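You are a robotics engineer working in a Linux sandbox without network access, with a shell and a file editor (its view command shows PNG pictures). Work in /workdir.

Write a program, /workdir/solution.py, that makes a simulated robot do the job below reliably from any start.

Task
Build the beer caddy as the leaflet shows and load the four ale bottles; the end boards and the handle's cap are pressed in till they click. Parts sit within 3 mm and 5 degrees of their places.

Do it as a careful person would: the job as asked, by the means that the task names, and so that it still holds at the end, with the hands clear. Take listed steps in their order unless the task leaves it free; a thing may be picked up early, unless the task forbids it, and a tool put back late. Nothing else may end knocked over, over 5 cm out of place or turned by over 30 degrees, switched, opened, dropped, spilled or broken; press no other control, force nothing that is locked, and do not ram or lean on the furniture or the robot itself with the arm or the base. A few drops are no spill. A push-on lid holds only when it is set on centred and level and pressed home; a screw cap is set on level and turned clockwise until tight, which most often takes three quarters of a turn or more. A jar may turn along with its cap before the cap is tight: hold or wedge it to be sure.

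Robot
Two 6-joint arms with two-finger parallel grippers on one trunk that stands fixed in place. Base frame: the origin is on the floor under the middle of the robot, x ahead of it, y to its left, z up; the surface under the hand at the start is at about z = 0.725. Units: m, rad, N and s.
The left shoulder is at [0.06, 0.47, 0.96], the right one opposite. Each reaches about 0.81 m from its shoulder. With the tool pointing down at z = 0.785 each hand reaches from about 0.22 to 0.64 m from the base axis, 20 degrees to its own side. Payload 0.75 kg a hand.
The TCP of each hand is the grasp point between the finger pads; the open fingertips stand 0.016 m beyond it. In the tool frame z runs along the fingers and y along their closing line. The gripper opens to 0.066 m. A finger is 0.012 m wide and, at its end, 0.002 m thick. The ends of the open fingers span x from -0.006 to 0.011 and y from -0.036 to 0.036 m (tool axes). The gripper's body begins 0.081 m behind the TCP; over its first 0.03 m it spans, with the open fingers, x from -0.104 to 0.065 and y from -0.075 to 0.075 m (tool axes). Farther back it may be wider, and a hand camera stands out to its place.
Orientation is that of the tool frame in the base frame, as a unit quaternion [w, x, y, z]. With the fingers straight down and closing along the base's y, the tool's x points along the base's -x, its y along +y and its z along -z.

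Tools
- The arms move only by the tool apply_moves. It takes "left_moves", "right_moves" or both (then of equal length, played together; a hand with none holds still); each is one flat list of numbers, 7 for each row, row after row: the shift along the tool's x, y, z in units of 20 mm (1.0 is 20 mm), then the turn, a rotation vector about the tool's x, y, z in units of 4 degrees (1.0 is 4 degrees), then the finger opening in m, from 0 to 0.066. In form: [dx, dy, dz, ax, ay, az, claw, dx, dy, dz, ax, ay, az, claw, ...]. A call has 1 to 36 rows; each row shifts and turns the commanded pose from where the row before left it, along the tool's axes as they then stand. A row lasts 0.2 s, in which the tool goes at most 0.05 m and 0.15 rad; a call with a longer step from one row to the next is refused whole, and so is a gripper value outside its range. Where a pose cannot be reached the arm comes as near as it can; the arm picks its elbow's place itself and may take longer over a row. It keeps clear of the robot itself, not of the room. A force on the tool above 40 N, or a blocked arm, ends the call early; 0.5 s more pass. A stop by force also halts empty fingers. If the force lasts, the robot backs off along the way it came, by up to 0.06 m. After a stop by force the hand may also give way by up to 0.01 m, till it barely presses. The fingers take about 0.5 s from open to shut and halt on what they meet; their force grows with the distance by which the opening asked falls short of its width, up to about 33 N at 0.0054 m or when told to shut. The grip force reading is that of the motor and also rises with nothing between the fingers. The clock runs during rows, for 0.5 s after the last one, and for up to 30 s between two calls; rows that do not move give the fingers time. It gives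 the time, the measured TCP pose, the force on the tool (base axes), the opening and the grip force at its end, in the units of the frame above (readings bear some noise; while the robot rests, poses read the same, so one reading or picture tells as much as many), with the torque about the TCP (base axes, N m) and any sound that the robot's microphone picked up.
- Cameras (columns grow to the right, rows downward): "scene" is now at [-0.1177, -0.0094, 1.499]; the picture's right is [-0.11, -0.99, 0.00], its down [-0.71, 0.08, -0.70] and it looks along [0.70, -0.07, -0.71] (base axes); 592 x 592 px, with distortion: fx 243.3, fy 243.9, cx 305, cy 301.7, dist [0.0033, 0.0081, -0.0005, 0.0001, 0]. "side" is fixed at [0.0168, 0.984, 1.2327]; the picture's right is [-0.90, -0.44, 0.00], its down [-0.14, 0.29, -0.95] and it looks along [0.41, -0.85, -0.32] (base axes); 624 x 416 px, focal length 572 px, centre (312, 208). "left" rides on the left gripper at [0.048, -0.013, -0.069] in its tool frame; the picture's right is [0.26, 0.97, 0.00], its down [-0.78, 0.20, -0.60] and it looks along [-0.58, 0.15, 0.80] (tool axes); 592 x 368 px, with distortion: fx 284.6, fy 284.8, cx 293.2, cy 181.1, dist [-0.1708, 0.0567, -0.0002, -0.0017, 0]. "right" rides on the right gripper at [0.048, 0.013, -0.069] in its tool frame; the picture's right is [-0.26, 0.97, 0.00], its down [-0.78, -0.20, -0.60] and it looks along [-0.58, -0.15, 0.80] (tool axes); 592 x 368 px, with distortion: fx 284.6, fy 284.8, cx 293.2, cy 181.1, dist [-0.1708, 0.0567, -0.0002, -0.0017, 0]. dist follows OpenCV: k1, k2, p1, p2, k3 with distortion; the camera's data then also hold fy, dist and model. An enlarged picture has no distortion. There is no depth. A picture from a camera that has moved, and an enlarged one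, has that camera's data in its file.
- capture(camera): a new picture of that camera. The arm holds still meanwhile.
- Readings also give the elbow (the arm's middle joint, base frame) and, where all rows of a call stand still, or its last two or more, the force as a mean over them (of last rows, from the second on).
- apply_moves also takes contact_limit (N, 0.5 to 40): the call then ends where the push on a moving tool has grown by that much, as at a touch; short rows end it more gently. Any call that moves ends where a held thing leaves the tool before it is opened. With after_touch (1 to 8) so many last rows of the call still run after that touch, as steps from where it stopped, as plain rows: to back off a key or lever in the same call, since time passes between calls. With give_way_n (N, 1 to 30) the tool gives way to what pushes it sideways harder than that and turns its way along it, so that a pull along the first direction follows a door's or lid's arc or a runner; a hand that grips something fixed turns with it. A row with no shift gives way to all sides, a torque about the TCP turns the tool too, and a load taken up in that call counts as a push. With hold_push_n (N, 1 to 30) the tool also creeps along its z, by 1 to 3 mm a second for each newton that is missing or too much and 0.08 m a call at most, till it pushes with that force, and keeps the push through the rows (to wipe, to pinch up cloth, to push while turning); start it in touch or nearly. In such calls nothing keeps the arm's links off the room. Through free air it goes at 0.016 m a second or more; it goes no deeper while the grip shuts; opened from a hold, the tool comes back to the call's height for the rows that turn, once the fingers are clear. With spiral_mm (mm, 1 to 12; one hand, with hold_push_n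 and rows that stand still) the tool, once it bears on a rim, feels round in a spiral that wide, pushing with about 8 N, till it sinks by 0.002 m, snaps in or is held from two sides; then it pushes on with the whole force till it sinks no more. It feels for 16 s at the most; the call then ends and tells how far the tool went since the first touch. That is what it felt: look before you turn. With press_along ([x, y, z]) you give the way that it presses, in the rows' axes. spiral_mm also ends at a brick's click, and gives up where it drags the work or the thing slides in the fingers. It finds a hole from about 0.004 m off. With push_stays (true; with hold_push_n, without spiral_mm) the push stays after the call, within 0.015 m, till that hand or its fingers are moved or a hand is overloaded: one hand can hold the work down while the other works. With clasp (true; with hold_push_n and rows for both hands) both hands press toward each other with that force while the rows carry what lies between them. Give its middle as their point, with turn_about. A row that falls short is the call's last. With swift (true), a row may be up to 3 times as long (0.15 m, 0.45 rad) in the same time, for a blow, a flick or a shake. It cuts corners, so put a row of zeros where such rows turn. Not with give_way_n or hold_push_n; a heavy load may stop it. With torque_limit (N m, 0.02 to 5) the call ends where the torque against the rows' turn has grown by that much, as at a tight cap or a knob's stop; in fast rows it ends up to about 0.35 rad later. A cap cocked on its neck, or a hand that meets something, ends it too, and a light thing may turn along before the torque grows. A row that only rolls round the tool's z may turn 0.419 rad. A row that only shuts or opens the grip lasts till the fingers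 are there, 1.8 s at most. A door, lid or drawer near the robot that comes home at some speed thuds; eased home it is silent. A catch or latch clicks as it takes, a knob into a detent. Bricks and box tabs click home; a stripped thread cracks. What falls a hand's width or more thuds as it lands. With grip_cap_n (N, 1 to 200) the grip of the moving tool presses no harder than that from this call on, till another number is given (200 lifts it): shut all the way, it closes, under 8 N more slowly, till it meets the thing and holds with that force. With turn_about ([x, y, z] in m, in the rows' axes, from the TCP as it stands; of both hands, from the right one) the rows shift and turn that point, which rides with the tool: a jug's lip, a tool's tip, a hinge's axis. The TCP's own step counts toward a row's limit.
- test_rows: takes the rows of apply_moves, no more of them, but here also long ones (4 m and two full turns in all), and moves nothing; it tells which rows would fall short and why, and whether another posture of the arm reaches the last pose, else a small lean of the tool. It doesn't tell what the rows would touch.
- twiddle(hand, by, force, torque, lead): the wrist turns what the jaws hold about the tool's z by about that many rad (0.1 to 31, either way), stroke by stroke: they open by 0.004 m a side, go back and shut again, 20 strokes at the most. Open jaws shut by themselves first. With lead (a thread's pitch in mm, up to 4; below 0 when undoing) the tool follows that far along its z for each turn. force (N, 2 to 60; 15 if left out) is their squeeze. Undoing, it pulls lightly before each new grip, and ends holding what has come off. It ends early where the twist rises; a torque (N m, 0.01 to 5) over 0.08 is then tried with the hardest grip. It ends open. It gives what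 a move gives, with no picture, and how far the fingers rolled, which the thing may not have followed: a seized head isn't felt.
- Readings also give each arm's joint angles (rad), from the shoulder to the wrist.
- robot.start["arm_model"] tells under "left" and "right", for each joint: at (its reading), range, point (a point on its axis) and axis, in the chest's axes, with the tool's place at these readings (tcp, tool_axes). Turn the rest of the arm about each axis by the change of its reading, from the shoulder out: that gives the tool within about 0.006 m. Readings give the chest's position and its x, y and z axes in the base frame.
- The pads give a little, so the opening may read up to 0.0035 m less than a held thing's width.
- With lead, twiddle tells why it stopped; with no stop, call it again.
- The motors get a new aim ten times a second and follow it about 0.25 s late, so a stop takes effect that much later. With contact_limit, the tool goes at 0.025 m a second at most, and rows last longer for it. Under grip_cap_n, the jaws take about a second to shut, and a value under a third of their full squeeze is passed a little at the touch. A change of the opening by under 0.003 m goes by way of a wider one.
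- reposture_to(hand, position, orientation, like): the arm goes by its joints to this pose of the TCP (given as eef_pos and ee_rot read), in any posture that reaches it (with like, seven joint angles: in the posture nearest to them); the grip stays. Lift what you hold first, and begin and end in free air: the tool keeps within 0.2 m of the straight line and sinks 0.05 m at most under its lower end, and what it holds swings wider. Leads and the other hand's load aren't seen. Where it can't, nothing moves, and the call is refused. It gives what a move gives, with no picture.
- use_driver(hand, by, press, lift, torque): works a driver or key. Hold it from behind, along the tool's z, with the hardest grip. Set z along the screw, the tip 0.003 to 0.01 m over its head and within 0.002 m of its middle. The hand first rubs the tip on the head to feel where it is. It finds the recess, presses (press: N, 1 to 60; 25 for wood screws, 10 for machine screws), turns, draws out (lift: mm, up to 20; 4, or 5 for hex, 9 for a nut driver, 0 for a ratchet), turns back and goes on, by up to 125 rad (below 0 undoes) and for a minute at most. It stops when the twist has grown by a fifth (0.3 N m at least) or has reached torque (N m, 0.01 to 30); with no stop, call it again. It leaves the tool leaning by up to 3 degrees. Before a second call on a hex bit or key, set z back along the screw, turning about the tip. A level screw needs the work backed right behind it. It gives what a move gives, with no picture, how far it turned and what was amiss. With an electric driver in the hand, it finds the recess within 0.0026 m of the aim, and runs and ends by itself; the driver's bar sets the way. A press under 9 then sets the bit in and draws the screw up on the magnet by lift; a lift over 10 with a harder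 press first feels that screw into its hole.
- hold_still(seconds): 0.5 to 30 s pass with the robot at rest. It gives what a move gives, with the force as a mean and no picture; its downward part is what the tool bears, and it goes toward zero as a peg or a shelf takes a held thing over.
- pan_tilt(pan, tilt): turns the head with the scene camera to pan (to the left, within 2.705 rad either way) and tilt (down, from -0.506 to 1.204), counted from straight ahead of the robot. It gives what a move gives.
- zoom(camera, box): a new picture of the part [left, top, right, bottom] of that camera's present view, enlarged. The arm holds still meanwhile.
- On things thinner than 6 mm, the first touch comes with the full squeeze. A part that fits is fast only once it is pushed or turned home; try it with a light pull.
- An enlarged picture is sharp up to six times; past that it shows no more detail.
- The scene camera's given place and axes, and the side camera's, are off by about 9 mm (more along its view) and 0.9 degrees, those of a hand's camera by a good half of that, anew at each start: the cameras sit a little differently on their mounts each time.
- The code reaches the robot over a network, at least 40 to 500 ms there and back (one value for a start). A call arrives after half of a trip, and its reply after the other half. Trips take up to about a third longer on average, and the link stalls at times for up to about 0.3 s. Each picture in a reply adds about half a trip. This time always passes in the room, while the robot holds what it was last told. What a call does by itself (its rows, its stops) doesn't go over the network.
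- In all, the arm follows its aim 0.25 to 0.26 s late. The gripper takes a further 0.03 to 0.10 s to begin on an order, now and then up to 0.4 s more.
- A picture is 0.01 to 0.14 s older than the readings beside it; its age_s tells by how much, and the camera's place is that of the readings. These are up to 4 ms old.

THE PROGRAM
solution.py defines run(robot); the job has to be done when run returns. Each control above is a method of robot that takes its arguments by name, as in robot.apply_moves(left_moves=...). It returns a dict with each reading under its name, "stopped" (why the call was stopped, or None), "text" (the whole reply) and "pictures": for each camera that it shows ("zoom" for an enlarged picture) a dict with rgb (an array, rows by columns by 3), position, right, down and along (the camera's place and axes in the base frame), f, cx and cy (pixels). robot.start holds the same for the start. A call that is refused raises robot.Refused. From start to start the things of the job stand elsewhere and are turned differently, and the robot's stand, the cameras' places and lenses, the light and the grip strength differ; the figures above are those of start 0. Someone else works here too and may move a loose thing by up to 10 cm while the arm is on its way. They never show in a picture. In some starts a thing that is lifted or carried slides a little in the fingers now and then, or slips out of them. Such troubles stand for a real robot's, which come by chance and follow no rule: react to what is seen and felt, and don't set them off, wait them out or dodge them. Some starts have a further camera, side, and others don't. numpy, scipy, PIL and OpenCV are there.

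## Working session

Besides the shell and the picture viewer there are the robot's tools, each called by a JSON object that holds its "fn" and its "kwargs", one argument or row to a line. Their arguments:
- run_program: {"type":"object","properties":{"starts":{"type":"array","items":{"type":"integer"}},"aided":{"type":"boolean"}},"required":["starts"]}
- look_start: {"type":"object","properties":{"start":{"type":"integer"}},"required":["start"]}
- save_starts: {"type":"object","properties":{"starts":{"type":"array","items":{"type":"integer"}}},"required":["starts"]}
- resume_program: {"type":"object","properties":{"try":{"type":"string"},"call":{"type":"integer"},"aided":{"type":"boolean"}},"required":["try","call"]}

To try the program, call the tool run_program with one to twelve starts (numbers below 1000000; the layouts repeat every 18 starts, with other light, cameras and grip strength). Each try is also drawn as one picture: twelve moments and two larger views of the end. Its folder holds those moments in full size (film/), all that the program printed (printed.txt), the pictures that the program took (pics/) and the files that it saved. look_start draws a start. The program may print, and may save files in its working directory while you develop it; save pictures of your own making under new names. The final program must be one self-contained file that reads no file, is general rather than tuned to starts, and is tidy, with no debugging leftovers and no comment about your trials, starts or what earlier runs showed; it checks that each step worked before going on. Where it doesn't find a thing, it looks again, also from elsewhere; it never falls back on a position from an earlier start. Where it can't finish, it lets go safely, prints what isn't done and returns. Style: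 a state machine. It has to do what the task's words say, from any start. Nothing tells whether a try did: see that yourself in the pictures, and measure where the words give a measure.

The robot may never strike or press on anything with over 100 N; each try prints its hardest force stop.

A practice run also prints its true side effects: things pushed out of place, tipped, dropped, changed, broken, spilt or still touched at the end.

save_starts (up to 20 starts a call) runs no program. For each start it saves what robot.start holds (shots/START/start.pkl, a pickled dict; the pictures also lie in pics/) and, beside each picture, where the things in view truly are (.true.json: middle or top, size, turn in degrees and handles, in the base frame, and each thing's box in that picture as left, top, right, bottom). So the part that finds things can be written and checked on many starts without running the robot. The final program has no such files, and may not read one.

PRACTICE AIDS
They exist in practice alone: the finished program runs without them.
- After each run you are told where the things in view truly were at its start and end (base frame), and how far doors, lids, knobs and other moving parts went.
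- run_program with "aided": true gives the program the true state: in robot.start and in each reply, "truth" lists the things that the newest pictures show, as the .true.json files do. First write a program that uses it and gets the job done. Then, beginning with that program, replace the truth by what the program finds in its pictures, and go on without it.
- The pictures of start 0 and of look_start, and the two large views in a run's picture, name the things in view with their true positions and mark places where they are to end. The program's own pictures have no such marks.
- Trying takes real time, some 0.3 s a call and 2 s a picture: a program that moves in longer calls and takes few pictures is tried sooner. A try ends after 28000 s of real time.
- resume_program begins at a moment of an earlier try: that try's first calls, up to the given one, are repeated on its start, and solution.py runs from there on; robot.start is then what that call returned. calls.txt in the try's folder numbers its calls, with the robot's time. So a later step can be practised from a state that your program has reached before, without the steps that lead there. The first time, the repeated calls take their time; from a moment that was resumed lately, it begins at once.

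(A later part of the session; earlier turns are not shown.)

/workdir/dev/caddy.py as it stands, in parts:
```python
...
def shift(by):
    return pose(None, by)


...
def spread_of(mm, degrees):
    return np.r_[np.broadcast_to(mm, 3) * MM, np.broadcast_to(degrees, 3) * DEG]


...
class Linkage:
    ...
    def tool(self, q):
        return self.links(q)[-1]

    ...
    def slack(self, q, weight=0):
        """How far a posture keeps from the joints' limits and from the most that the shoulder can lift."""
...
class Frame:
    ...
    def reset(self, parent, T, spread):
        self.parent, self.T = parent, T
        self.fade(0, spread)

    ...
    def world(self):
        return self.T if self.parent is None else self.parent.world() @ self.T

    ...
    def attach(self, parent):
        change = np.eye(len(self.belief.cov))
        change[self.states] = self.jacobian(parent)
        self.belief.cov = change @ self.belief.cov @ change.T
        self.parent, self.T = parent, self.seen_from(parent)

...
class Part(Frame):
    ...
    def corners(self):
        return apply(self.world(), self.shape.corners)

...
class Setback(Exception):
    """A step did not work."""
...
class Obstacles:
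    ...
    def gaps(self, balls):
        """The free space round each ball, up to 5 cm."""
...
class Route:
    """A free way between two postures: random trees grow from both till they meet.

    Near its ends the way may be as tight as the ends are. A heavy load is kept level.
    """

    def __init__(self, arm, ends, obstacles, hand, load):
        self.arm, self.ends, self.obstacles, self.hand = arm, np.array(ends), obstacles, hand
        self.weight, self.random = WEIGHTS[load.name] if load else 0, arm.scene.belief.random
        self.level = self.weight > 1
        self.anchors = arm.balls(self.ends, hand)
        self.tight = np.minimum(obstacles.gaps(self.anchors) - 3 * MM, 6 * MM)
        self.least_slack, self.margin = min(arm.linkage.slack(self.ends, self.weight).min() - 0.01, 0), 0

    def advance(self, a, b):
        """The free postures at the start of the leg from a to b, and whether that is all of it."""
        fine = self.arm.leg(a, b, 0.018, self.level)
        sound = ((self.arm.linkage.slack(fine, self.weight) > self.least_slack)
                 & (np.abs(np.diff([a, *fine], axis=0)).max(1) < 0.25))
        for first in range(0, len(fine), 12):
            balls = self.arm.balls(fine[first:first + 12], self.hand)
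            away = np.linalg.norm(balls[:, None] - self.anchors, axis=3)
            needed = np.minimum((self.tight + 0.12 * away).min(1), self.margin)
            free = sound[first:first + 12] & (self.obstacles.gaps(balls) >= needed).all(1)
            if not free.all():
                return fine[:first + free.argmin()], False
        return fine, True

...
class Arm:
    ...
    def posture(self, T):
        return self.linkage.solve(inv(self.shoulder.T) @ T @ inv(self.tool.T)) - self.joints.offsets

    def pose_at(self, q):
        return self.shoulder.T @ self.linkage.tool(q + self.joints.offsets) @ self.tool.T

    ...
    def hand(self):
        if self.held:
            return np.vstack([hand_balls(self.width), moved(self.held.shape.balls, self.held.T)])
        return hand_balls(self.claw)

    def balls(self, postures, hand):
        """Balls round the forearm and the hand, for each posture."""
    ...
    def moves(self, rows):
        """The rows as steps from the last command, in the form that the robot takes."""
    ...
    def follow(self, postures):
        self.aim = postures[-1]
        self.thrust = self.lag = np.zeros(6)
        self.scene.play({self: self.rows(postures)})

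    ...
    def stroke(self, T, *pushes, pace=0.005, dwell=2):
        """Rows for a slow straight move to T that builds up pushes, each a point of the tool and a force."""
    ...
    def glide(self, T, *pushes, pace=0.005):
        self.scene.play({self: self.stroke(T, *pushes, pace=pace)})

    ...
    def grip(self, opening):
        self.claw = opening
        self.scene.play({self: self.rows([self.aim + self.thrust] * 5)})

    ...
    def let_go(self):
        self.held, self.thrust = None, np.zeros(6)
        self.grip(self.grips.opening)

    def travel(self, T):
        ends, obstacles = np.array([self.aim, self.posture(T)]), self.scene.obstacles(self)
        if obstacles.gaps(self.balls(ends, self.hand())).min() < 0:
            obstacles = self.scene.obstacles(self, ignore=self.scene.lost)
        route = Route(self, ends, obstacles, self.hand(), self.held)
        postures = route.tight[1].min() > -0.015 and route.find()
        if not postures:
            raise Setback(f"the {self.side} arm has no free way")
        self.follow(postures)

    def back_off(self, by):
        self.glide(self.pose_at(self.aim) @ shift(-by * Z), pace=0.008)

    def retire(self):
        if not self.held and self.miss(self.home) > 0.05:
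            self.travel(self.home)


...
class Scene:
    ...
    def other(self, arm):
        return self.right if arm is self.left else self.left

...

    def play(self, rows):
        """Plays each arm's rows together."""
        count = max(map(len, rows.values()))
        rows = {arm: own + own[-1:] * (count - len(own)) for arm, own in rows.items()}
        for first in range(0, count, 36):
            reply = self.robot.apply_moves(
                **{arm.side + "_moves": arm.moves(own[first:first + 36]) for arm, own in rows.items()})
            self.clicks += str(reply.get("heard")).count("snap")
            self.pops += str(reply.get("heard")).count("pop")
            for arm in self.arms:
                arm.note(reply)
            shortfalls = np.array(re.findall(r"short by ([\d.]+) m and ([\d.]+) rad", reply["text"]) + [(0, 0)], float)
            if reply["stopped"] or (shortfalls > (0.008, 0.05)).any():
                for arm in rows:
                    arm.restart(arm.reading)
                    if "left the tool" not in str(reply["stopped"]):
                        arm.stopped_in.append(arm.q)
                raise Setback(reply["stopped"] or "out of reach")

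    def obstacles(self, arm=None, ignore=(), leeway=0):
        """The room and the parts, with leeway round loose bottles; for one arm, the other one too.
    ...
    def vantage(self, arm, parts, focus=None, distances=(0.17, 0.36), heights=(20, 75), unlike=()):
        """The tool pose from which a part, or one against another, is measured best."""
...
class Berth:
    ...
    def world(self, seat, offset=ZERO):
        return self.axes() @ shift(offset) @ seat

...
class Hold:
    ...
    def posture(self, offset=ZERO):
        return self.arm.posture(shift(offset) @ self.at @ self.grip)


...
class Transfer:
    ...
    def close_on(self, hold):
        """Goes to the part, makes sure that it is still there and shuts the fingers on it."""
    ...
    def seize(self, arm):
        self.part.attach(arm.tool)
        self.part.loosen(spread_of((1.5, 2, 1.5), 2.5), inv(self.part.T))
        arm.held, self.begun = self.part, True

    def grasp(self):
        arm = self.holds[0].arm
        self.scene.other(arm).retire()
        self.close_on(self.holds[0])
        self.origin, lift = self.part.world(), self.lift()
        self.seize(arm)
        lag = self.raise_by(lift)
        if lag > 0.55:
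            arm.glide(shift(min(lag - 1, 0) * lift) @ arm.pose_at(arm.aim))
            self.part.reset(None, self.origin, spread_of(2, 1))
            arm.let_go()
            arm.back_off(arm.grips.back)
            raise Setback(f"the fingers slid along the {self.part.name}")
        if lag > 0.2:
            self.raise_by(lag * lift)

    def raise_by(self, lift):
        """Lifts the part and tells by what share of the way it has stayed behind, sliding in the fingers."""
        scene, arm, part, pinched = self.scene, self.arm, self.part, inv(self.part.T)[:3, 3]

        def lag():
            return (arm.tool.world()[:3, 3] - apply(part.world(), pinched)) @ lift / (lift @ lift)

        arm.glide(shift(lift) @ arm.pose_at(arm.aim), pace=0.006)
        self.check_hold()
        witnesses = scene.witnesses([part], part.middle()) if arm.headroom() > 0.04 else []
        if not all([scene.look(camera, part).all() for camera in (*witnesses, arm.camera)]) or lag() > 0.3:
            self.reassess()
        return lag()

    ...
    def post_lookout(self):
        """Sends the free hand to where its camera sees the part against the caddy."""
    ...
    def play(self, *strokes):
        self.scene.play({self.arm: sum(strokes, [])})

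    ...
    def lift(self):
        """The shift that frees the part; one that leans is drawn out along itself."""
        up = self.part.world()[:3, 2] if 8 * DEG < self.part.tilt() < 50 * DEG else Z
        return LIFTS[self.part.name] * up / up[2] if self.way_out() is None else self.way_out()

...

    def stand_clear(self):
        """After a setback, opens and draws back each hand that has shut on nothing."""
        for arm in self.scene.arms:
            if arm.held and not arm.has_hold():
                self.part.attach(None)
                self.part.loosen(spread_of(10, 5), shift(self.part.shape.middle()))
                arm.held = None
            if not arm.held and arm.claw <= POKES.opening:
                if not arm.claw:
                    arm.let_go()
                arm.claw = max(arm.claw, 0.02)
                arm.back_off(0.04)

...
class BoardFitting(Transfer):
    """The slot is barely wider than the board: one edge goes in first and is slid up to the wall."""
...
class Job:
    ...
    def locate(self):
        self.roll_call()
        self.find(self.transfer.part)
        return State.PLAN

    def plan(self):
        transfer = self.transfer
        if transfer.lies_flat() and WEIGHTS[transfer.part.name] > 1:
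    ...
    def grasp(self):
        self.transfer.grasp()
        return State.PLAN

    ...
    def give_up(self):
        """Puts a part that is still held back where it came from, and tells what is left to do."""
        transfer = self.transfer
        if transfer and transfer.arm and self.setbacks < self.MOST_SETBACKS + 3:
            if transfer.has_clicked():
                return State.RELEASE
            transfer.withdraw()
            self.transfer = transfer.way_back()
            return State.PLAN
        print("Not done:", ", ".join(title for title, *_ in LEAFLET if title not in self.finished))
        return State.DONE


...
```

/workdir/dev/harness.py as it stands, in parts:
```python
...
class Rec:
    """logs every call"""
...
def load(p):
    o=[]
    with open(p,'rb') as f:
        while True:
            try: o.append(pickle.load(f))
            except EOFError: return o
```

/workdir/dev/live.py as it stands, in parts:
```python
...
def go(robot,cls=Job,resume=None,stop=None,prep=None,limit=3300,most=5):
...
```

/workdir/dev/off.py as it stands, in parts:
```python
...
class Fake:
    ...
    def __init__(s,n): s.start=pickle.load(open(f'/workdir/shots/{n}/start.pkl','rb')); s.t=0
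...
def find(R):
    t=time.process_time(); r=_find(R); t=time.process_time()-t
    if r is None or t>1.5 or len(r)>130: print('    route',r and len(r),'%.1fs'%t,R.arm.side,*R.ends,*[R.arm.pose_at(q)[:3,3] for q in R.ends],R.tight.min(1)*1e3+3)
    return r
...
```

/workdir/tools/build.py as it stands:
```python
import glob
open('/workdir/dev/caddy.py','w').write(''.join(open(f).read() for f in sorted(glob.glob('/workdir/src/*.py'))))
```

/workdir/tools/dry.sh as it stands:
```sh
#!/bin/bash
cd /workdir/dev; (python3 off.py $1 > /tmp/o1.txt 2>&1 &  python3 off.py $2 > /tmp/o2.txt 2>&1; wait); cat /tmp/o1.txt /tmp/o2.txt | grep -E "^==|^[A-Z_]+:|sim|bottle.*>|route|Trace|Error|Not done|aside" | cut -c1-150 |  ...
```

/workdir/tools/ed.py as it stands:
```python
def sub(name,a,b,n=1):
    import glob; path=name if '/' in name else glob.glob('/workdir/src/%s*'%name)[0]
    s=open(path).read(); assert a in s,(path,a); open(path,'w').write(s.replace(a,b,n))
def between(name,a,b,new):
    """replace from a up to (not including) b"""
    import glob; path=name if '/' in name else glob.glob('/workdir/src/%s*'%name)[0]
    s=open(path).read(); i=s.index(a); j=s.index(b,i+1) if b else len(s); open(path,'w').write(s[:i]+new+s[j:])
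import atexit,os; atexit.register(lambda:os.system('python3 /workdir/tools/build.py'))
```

```bash
cd /workdir; sed 's/  */ /g' runs/050_start143/log.txt | cut -c1-160 | tail -50
```

```text
GRASP call 185 t 0 cpu 1 the left end board l[ 2 0 120] z[-0.1 -0.7 -0.7][ 0.4 0.6 1.6 0.9 0.9 -1.9]
 see 189 left board ok 0.92/82/z2 moved 2.0 mm 0.2 deg
 grip left 191 0 -> 11.5
 see 193 side board ok 0.53/245/z3 0.47/247/z2 0.44/261/z3 0.95/167/z0 moved 46.8 mm 0.8 deg
 see 194 left board ok 0.93/102/z2 moved 0.5 mm 0.5 deg
 see 195 left board ok 0.91/60/z2 moved 4.2 mm 3.9 deg
 see 197 right board ok 0.42/259/z3 0.81/267/z4 0.86/265/z2 0.83/267/z4 moved 4.7 mm 3.8 deg
 see 198 left board ok 0.89/106/z2 moved 1.2 mm 0.1 deg
 grip left 200 0.028 -> 27.6
GRASP: the left arm can't get there
RECOVER call 200 t 528 cpu 2 the left end board 
 route None 1.5s left [ 0.36 0.5 1.61 0.88 0.99 -1.81] [ 0.4 -0.08 2.23 0.61 0.56 -0.78] [0.48 0.17 0.9 ] [0.39 0.26 0.93] [5.74 9. ]
RECOVER: the left arm has no free way
RECOVER call 201 t 535 cpu 4 the left end board 
 route None 1.4s left [ 0.36 0.5 1.61 0.88 0.99 -1.81] [ 0.24 0.07 2.33 1.33 0.63 -1.5 ] [0.48 0.17 0.9 ] [0.4 0.27 0.9 ] [5.74 9. ]
RECOVER: the left arm has no free way
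RECOVER call 201 t 535 cpu 6 the left end board 
 route None 1.5s left [ 0.36 0.5 1.61 0.88 0.99 -1.81] [ 0.6 0.05 1.96 -0.01 0.73 -0.39] [0.48 0.17 0.9 ] [0.41 0.23 0.94] [5.74 9. ]
RECOVER: the left arm has no free way
RECOVER call 201 t 535 cpu 7 the left end board 
 route None 1.4s left [ 0.36 0.5 1.61 0.88 0.99 -1.81] [ 0.28 0.04 2.15 0.78 0.71 -1.06] [0.48 0.17 0.9 ] [0.41 0.27 0.93] [5.74 9. ]
RECOVER: the left arm has no free way
RECOVER call 201 t 535 cpu 9 the left end board 
END RECOVER call 201 t 535 cpu 9 finished 2
```

```bash
cd /workdir/tools; cat > /tmp/e.py <<'E'
from ed import *
sub('f','''    Near its ends the way may be as tight as the ends are. A heavy load is kept level.''','''    The way may be as tight as its ends are, and has to widen from there by flare. A heavy load is kept level.''')
sub('f','''    def __init__(self, arm, ends, obstacles, hand, load):
        self.arm, self.ends, self.obstacles, self.hand = arm, np.array(ends), obstacles, hand
''','''    def __init__(self, arm, ends, obstacles, hand, load, flare=0.12):
        self.arm, self.ends, self.obstacles, self.hand, self.flare = arm, np.array(ends), obstacles, hand, flare
''')
sub('f','(self.tight + 0.12 * away)','(self.tight + self.flare * away)')
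between('f','        route = Route(self, ends, obstacles','    def back_off','''        for flare in (0.12, 0.02):
            route = Route(self, ends, obstacles, self.hand(), self.held, flare)
            postures = route.tight[1].min() > -0.015 and route.find()
            if postures:
                return self.follow(postures)
        raise Setback(f"the {self.side} arm has no free way")

''')
between('j','    def grasp(self):','    def raise_by','''    def grasp(self):
        arm = self.holds[0].arm
        self.scene.other(arm).retire()
        self.close_on(self.holds[0])
        self.origin, start, lift = self.part.world(), arm.pose_at(arm.aim), self.lift()
        self.seize(arm)
        lag = self.raise_by(lift)
        if lag > 0.55:
            arm.glide(shift(min(lag, 1) * lift) @ start)
            self.part.reset(None, self.origin, spread_of(2, 1))
            arm.let_go()
            arm.glide(start)
            arm.back_off(arm.grips.back)
            raise Setback(f"the fingers slid along the {self.part.name}")
        if lag > 0.2:
            self.raise_by(lag * lift)

''')
E
PYTHONPATH=. python3 /tmp/e.py; cd ../dev; cat > a_.py <<'E'
from off import *
Rec.cur=Fake(17)
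J=pickle.load(open('/workdir/runs/050_start143/state_200.pkl','rb')); S=J.scene; a=S.left
for k in range(6):
    T=S.vantage(a,[J.transfer.part],unlike=[a.q]); r=Route(a,[a.aim,a.posture(T)],S.obstacles(a),a.hand(),None,.02).find()
    print(r and (len(r),(S.obstacles(a).gaps(a.balls(np.array(r),a.hand())).min(1)*1e3).round()[:12]))
E
python3 a_.py 2>&1 | cut -c1-200
```

```text
(20, array([ 5.,  5.,  6., 11., 11., 12., 11.,  9., 20., 24., 28., 32.]))
(40, array([ 5.,  5.,  6., 11., 11., 12., 11., 11., 10., 10., 16., 21.]))
(22, array([ 5.,  5.,  6., 11., 11., 12., 10., 10.,  9., 13., 16., 19.]))
(49, array([ 6.,  6.,  6., 13., 11., 10., 13., 18., 25., 32., 34., 29.]))
(20, array([ 6.,  6.,  6., 13., 11., 10., 11., 12., 13., 15., 16., 21.]))
(23, array([ 6.,  6.,  6., 13., 11., 10., 11., 12., 13., 14., 16., 21.]))
```

{"fn": "resume_program", "kwargs": {
  "try": "049_start143",
  "call": 185,
  "aided": true
}}

```text
start 143: the program ran to its end; ended at 591 s after 43 calls; force stops 0; side effects: none; picture: runs/051_start143/film.png
truly, at the start (base frame, m): caddy base middle [0.411, -0.049, 0.736], turned 85.0 degrees; caddy slat middle [0.341, 0.193, 0.753], turned -94.0 degrees; caddy slat middle [0.386, 0.189, 0.753], turned -94.0 degrees; caddy handle middle [0.286, 0.192, 0.751], turned -4.0 degrees; ale bottle middle [0.361, -0.212, 0.828], turned -97.0 degrees; ale bottle middle [0.299, -0.322, 0.828], turned 89.0 degrees; ale bottle middle [0.468, -0.224, 0.828], turned -75.0 degrees; ale bottle middle [0.471, -0.334, 0.828], turned -84.0 degrees; caddy end board middle [0.433, 0.186, 0.837], turned -4.0 degrees; caddy end board middle [0.483, 0.182, 0.837], turned -4.0 degrees; handle end cap middle [0.248, -0.029, 0.734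], turned 56.0 degrees; parts rack middle [0.381, 0.19, 0.745], turned -94.0 degrees; whole butter stick middle [0.29, 0.4, 0.747], turned -90.0 degrees; leaflet middle [0.623, -0.068, 0.83], turned -89.0 degrees; steel mixing bowl middle [0.7, -0.22, 1.112], turned 90.0 degrees; mill hopper middle [0.34, -0.425, 0.752], turned -90.0 degrees
truly, at the end (base frame, m): caddy base middle [0.337, -0.03, 0.736], turned 90.0 degrees; caddy slat middle [0.341, 0.193, 0.753], turned -94.0 degrees; caddy slat middle [0.386, 0.189, 0.753], turned -94.0 degrees; caddy handle middle [0.286, 0.192, 0.751], turned -4.0 degrees; ale bottle middle [0.361, -0.212, 0.828], turned -97.0 degrees; ale bottle middle [0.299, -0.322, 0.828], turned 89.0 degrees; ale bottle middle [0.468, -0.224, 0.828], turned -75.0 degrees; ale bottle middle [0.471, -0.334, 0.828], turned -84.0 degrees; caddy end board middle [0.337, -0.112, 0.838], turned -90.0 degrees; caddy end board middle [0.337, 0.052, 0.838], turned 90.0 degrees; handle end cap middle [0.245, -0.22, 0.734], turned 130.0 degrees; parts rack middle [0.381, 0.19, 0.745], turned -94.0 degrees; whole butter stick middle [0.29, 0.4, 0.747], turned -90.0 degrees; butter board middle [0.29, 0.445, 0.728], turned -90.0 degrees; microwave dish middle [0.39, 0.445, 0.748], turned -90.0 degrees; half butter stick middle [0.29, 0.522, 0.747], turned -90.0 degrees
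CHOOSE 3
```

```bash
cd /workdir; grep -E '^[A-Z_]+' runs/051_start143/log.txt | cut -c1-100; cat > solution.py <<'E'
import sys; sys.path.insert(0,'/workdir/dev')
from live import *
def prep(J):
    def fit(T):
        T.post_lookout(); J.setbacks=max(J.setbacks,6); raise Setback('test')
    BoardFitting.fit=fit
def run(robot): go(robot,resume=('049_start143',185),prep=prep,most=99,limit=500)
E
```

```text
GRASP call 185 t 0 cpu 0 the left end board l[  2   0 120] z[-0.1 -0.7 -0.7][ 0.4  0.6  1.6  0.9  0.
PLAN call 194 t 513 cpu 1 the left end board 
CARRY call 194 t 513 cpu 1 the left end board 
FIT call 196 t 525 cpu 1 the left end board 
RELEASE call 224 t 580 cpu 4 the left end board 
CHECK call 226 t 586 cpu 4 the left end board 
CHOOSE call 228 t 590 cpu 5 the left end board 
END CHOOSE call 228 t 590 cpu 5 finished 3
```

{"fn": "resume_program", "kwargs": {
  "try": "049_start143",
  "call": 185,
  "aided": true
}}

```text
start 143: the program ran to its end; ended at 599 s after 38 calls; force stops 0; side effects: none; picture: runs/052_start143/film.png
truly, at the start (base frame, m): caddy base middle [0.411, -0.049, 0.736], turned 85.0 degrees; caddy slat middle [0.341, 0.193, 0.753], turned -94.0 degrees; caddy slat middle [0.386, 0.189, 0.753], turned -94.0 degrees; caddy handle middle [0.286, 0.192, 0.751], turned -4.0 degrees; ale bottle middle [0.361, -0.212, 0.828], turned -97.0 degrees; ale bottle middle [0.299, -0.322, 0.828], turned 89.0 degrees; ale bottle middle [0.468, -0.224, 0.828], turned -75.0 degrees; ale bottle middle [0.471, -0.334, 0.828], turned -84.0 degrees; caddy end board middle [0.433, 0.186, 0.837], turned -4.0 degrees; caddy end board middle [0.483, 0.182, 0.837], turned -4.0 degrees; handle end cap middle [0.248, -0.029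, 0.734], turned 56.0 degrees; parts rack middle [0.381, 0.19, 0.745], turned -94.0 degrees; whole butter stick middle [0.29, 0.4, 0.747], turned -90.0 degrees; leaflet middle [0.623, -0.068, 0.83], turned -89.0 degrees; steel mixing bowl middle [0.7, -0.22, 1.112], turned 90.0 degrees; mill hopper middle [0.34, -0.425, 0.752], turned -90.0 degrees
truly, at the end (base frame, m): caddy base middle [0.337, -0.03, 0.736], turned 90.0 degrees; caddy slat middle [0.341, 0.193, 0.753], turned -94.0 degrees; caddy slat middle [0.386, 0.189, 0.753], turned -94.0 degrees; caddy handle middle [0.286, 0.192, 0.751], turned -4.0 degrees; ale bottle middle [0.361, -0.212, 0.828], turned -97.0 degrees; ale bottle middle [0.299, -0.322, 0.828], turned 89.0 degrees; ale bottle middle [0.468, -0.224, 0.828], turned -75.0 degrees; ale bottle middle [0.471, -0.334, 0.828], turned -84.0 degrees; caddy end board middle [0.337, -0.112, 0.838], turned -90.0 degrees; caddy end board middle [0.482, 0.181, 0.837], turned -4.0 degrees; handle end cap middle [0.245, -0.22, 0.734], turned 130.0 degrees; parts rack middle [0.381, 0.19, 0.745], turned -94.0 degrees; whole butter stick middle [0.29, 0.4, 0.747], turned -90.0 degrees; microwave dish middle [0.39, 0.445, 0.748], turned -90.0 degrees; microwave dish lid middle [0.495, 0.445, 0.737], turned -90.0 degrees; side plate middle [0.665, 0.35, 1.06], turned 90.0 degrees
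DONE 2
```

```bash
cd /workdir; grep -vE '^      see' runs/052_start143/log.txt | sed 's/  */ /g' | cut -c1-130 | tail -40
```

```text
GRASP call 185 t 0 cpu 0 the left end board l[ 2 0 120] z[-0.1 -0.7 -0.7][ 0.4 0.6 1.6 0.9 0.9 -1.9]
 grip left 191 0 -> 11.5
PLAN call 194 t 513 cpu 1 the left end board 
CARRY call 194 t 513 cpu 1 the left end board 
FIT call 196 t 526 cpu 1 the left end board 
 watch 200 off [ 1.7 1.9 45.5] [ 1.7 2. 45.7] rot [-0.4 0.1 -0.1] doubt [0.2 0.4 0.5] caddy [338.6 -35.8] -0.1
FIT: test
RECOVER call 200 t 531 cpu 2 the left end board 
PLAN call 206 t 546 cpu 3 the left end board 
CARRY call 206 t 546 cpu 3 the left end board 
FIT call 208 t 556 cpu 3 the left end board 
 watch 212 off [ 1.6 -0.5 44.9] [ 1.6 -0.4 44.8] rot [-0.7 -0. -0.1] doubt [0.1 0.2 0.2] caddy [338.7 -35.8] -0.1
FIT: test
GIVE_UP call 212 t 560 cpu 4 the left end board 
PLAN call 212 t 560 cpu 4 aside board 
CARRY call 212 t 560 cpu 4 aside board 
FIT call 215 t 578 cpu 4 aside board 
RELEASE call 219 t 589 cpu 4 aside board 
 grip left 220 0.028 -> 28.3
CHECK call 221 t 595 cpu 4 aside board 
 seated? [-0.6 -0.9 -0. 0.1 0.1 0.1]
CHOOSE call 223 t 599 cpu 4 aside board 
GIVE_UP call 223 t 599 cpu 4 aside board 
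Not done: the left end board, the back slat, the front slat, the handle, the handle's cap, the back left bottle, the back right bo
END DONE call 223 t 599 cpu 4 finished 2
```

```bash
cd /workdir/tools; cat > /tmp/e.py <<'E'
from ed import *
sub('g','    def play(self, rows):','    def play(self, rows, **options):')
sub('g','''                **{arm.side + "_moves": arm.moves(own[first:first + 36]) for arm, own in rows.items()})''','''                **{arm.side + "_moves": arm.moves(own[first:first + 36]) for arm, own in rows.items()}, **options)''')
sub('j','''    def stand_clear(self):''','''    def set_down(self):
        """Lowers the part till it bears on something, and lets go."""
        arm, height = self.arm, self.part.corners()[:, 2].min() - BENCH_Z
        rows = arm.stroke(shift(-height * Z) @ arm.tool.world())
        with contextlib.suppress(Setback):
            self.scene.play({arm: rows}, contact_limit=10)
        self.part.attach(None)
        arm.let_go()
        arm.back_off(arm.grips.back)

    def stand_clear(self):''')
sub('k','''            return State.PLAN
        print("Not done:", ''','''            return State.PLAN
        if transfer and transfer.arm and self.setbacks == self.MOST_SETBACKS + 3:
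            transfer.set_down()
        print("Not done:", ''')
sub('k','"""Puts a part that is still held back where it came from, and tells what is left to do."""','"""Puts a part that is still held back where it came from, or else down, and tells what is left to do."""')
E
PYTHONPATH=. python3 /tmp/e.py; cd ..; cat > solution.py <<'E'
import sys; sys.path.insert(0,'/workdir/dev')
from live import *
def prep(J):
    g=Arm.glide; once=[1]
    def glide(a,T,*p,**k):
        if a.held and once and once.pop():
            a.grip(.02); g(a,T,*p,**k); a.grip(0)
        else: g(a,T,*p,**k)
    Arm.glide=glide
    def carry(T): J.setbacks=10; raise Setback('test')
    BoardFitting.carry=carry
def run(robot): go(robot,resume=('049_start143',185),prep=prep,most=99,limit=500)
E
```

```text
(no output)
```

{"fn": "resume_program", "kwargs": {
  "try": "049_start143",
  "call": 185,
  "aided": true
}}

```text
start 143: the program ran to its end; ended at 604 s after 38 calls; force stops 0; side effects: caddy end is still touched; picture: runs/053_start143/film.png
truly, at the start (base frame, m): caddy base middle [0.411, -0.049, 0.736], turned 85.0 degrees; caddy slat middle [0.341, 0.193, 0.753], turned -94.0 degrees; caddy slat middle [0.386, 0.189, 0.753], turned -94.0 degrees; caddy handle middle [0.286, 0.192, 0.751], turned -4.0 degrees; ale bottle middle [0.361, -0.212, 0.828], turned -97.0 degrees; ale bottle middle [0.299, -0.322, 0.828], turned 89.0 degrees; ale bottle middle [0.468, -0.224, 0.828], turned -75.0 degrees; ale bottle middle [0.471, -0.334, 0.828], turned -84.0 degrees; caddy end board middle [0.433, 0.186, 0.837], turned -4.0 degrees; caddy end board middle [0.483, 0.182, 0.837], turned -4.0 degrees; handle end cap middle [0.248, -0.029, 0.734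], turned 56.0 degrees; parts rack middle [0.381, 0.19, 0.745], turned -94.0 degrees; whole butter stick middle [0.29, 0.4, 0.747], turned -90.0 degrees; leaflet middle [0.623, -0.068, 0.83], turned -89.0 degrees; steel mixing bowl middle [0.7, -0.22, 1.112], turned 90.0 degrees; mill hopper middle [0.34, -0.425, 0.752], turned -90.0 degrees
truly, at the end (base frame, m): caddy base middle [0.337, -0.03, 0.736], turned 90.0 degrees; caddy slat middle [0.341, 0.193, 0.753], turned -94.0 degrees; caddy slat middle [0.386, 0.189, 0.753], turned -94.0 degrees; caddy handle middle [0.286, 0.192, 0.751], turned -4.0 degrees; ale bottle middle [0.361, -0.212, 0.828], turned -97.0 degrees; ale bottle middle [0.299, -0.322, 0.828], turned 89.0 degrees; ale bottle middle [0.468, -0.224, 0.828], turned -75.0 degrees; ale bottle middle [0.471, -0.334, 0.828], turned -84.0 degrees; caddy end board middle [0.337, -0.112, 0.838], turned -90.0 degrees; caddy end board middle [0.479, 0.181, 0.869], turned -4.0 degrees; handle end cap middle [0.245, -0.22, 0.734], turned 130.0 degrees; parts rack middle [0.381, 0.19, 0.745], turned -94.0 degrees; leaflet middle [0.623, -0.068, 0.83], turned -89.0 degrees; side plate middle [0.665, 0.35, 1.06], turned 90.0 degrees; egg middle [0.657, 0.348, 1.076], turned 17.0 degrees; mill spindle middle [0.465, -0.43, 0.791], turned -90.0 degrees
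DONE 2
```

```bash
cd /workdir; cat runs/053_start143/log.txt | sed 's/  */ /g' | cut -c1-130 | tail -40
```

```text
GRASP call 185 t 0 cpu 1 the left end board l[ 2 0 120] z[-0.1 -0.7 -0.7][ 0.4 0.6 1.6 0.9 0.9 -1.9]
 see 189 left board ok 0.91/106/z2 moved 2.1 mm 0.3 deg
 grip left 191 0 -> 11.5
 grip left 192 0.02 -> 20.4
 grip left 194 0 -> 11.8
 see 195 side board ok 0.42/244/z3 0.43/245/z3 0.42/254/z3 0.94/148/z1 moved 61.1 mm 0.8 deg
 see 196 left board ok 0.89/93/z2 moved 1.5 mm 0.3 deg
 see 197 left board ok 0.93/54/z2 moved 3.9 mm 3.8 deg
 see 199 right board ok 0.32/257/z3 0.85/253/z4 0.90/254/z1 0.86/254/z3 moved 4.4 mm 3.9 deg
 see 200 left board ok 0.87/105/z1 moved 0.6 mm 0.1 deg
 grip left 202 0.028 -> 27.8
GRASP: the fingers slid along the board
RECOVER call 204 t 540 cpu 2 the left end board 
 see 207 left board ok 0.91/269/z1 moved 2.1 mm 0.3 deg
 see 210 right base ok 0.93/439/z2 moved 0.6 mm 0.1 deg
 seated? [145.8 129.6 -1. 0. 0.1 85.5]
PLAN call 210 t 561 cpu 3 the left end board 
GRASP call 210 t 561 cpu 3 the left end board l[ 2 0 120] z[-0.1 -0.7 -0.7][ 0.4 0.6 1.6 0.9 0.9 -1.9]
 see 216 left board ok 0.94/117/z1 moved 1.2 mm 0.1 deg
 grip left 218 0 -> 11.5
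 see 220 side board ok 0.88/261/z1 moved 1.3 mm 0.1 deg
 see 221 left board ok 0.90/74/z2 moved 1.8 mm 0.1 deg
PLAN call 221 t 597 cpu 3 the left end board 
CARRY call 221 t 597 cpu 3 the left end board 
CARRY: test
GIVE_UP call 221 t 597 cpu 3 the left end board 
 !! call 222 t 601.5 stopped in row 11 (left hand): the force on the tool changed by as much as was asked; the commanded pose now 
 grip left 223 0.028 -> 28.3
GIVE_UP: the left arm can't get there
GIVE_UP call 223 t 603 cpu 4 the left end board 
Not done: the left end board, the back slat, the front slat, the handle, the handle's cap, the back left bottle, the back right bo
END DONE call 223 t 603 cpu 4 finished 2
```

```bash
cd /workdir/tools; cat > /tmp/e.py <<'E'
from ed import *
sub('f','''        self.glide(self.pose_at(self.aim) @ shift(-by * Z), pace=0.008)
''','''        """Draws the hand back along its fingers by so much, or as far as the joints allow."""
        ends = np.array([self.pose_at(self.aim) @ shift(-share * by * Z) for share in (1, 0.75, 0.5, 0.25)])
        self.glide(ends[np.argmax(self.linkage.slack(self.posture(ends)) > -0.095)], pace=0.008)
''')
E
PYTHONPATH=. python3 /tmp/e.py; cd ..; awk 'length>120' dev/caddy.py; python3 -m pyflakes dev/caddy.py 2>&1 | head; cp dev/caddy.py solution.py; cp solution.py /tmp/sol_A.py; sed -n 1,40p solution.py; bash tools/dry.sh "3" "17" 2>&1 | tail -12 | cut -c1-150
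```

```text
python3.13: No module named pyflakes
"""Builds the beer caddy as the leaflet shows and loads the four ale bottles.

The arms' readings are too coarse for the fits of this kit, so the program keeps one Kalman filter
over the errors of the arms, the places of the cameras and the poses of all parts, and feeds it by
fitting the parts' edges to pictures. A state machine on top follows the leaflet's steps.
"""
import contextlib
import dataclasses
import enum
import functools
import itertools
import re
import time

import cv2
import numpy as np
from scipy.spatial import ConvexHull, cKDTree
from scipy.spatial.distance import cdist
from scipy.spatial.transform import Rotation

MM = 0.001
DEG = np.pi / 180
X, Y, Z = np.eye(3)
ZERO = np.zeros(3)
BENCH_Z = 0.725
OPEN = 0.066


# ---------------------------------------------------------------- geometry

def unit(v):
    v = np.asarray(v, float)
    return v / np.maximum(np.linalg.norm(v, axis=-1, keepdims=True), 1e-12)


def norm(v):
    return float(np.linalg.norm(v))


def skew(v):

== layout 3 [-0.05 0.05] | aside bottle[ 0.55 -0.16] cost 0.7 cpu 3 | sim 893 cpu 18 11 |
== layout 17 [-0.1 0. ] | aside cap[ 0.24 -0.22] cost 3.5 cpu 3 | route None 2.7s left| route 66 2.0s left [0.22 0.54 1.66 1.21 1.16 1.06] [0.97 0.3 1
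```

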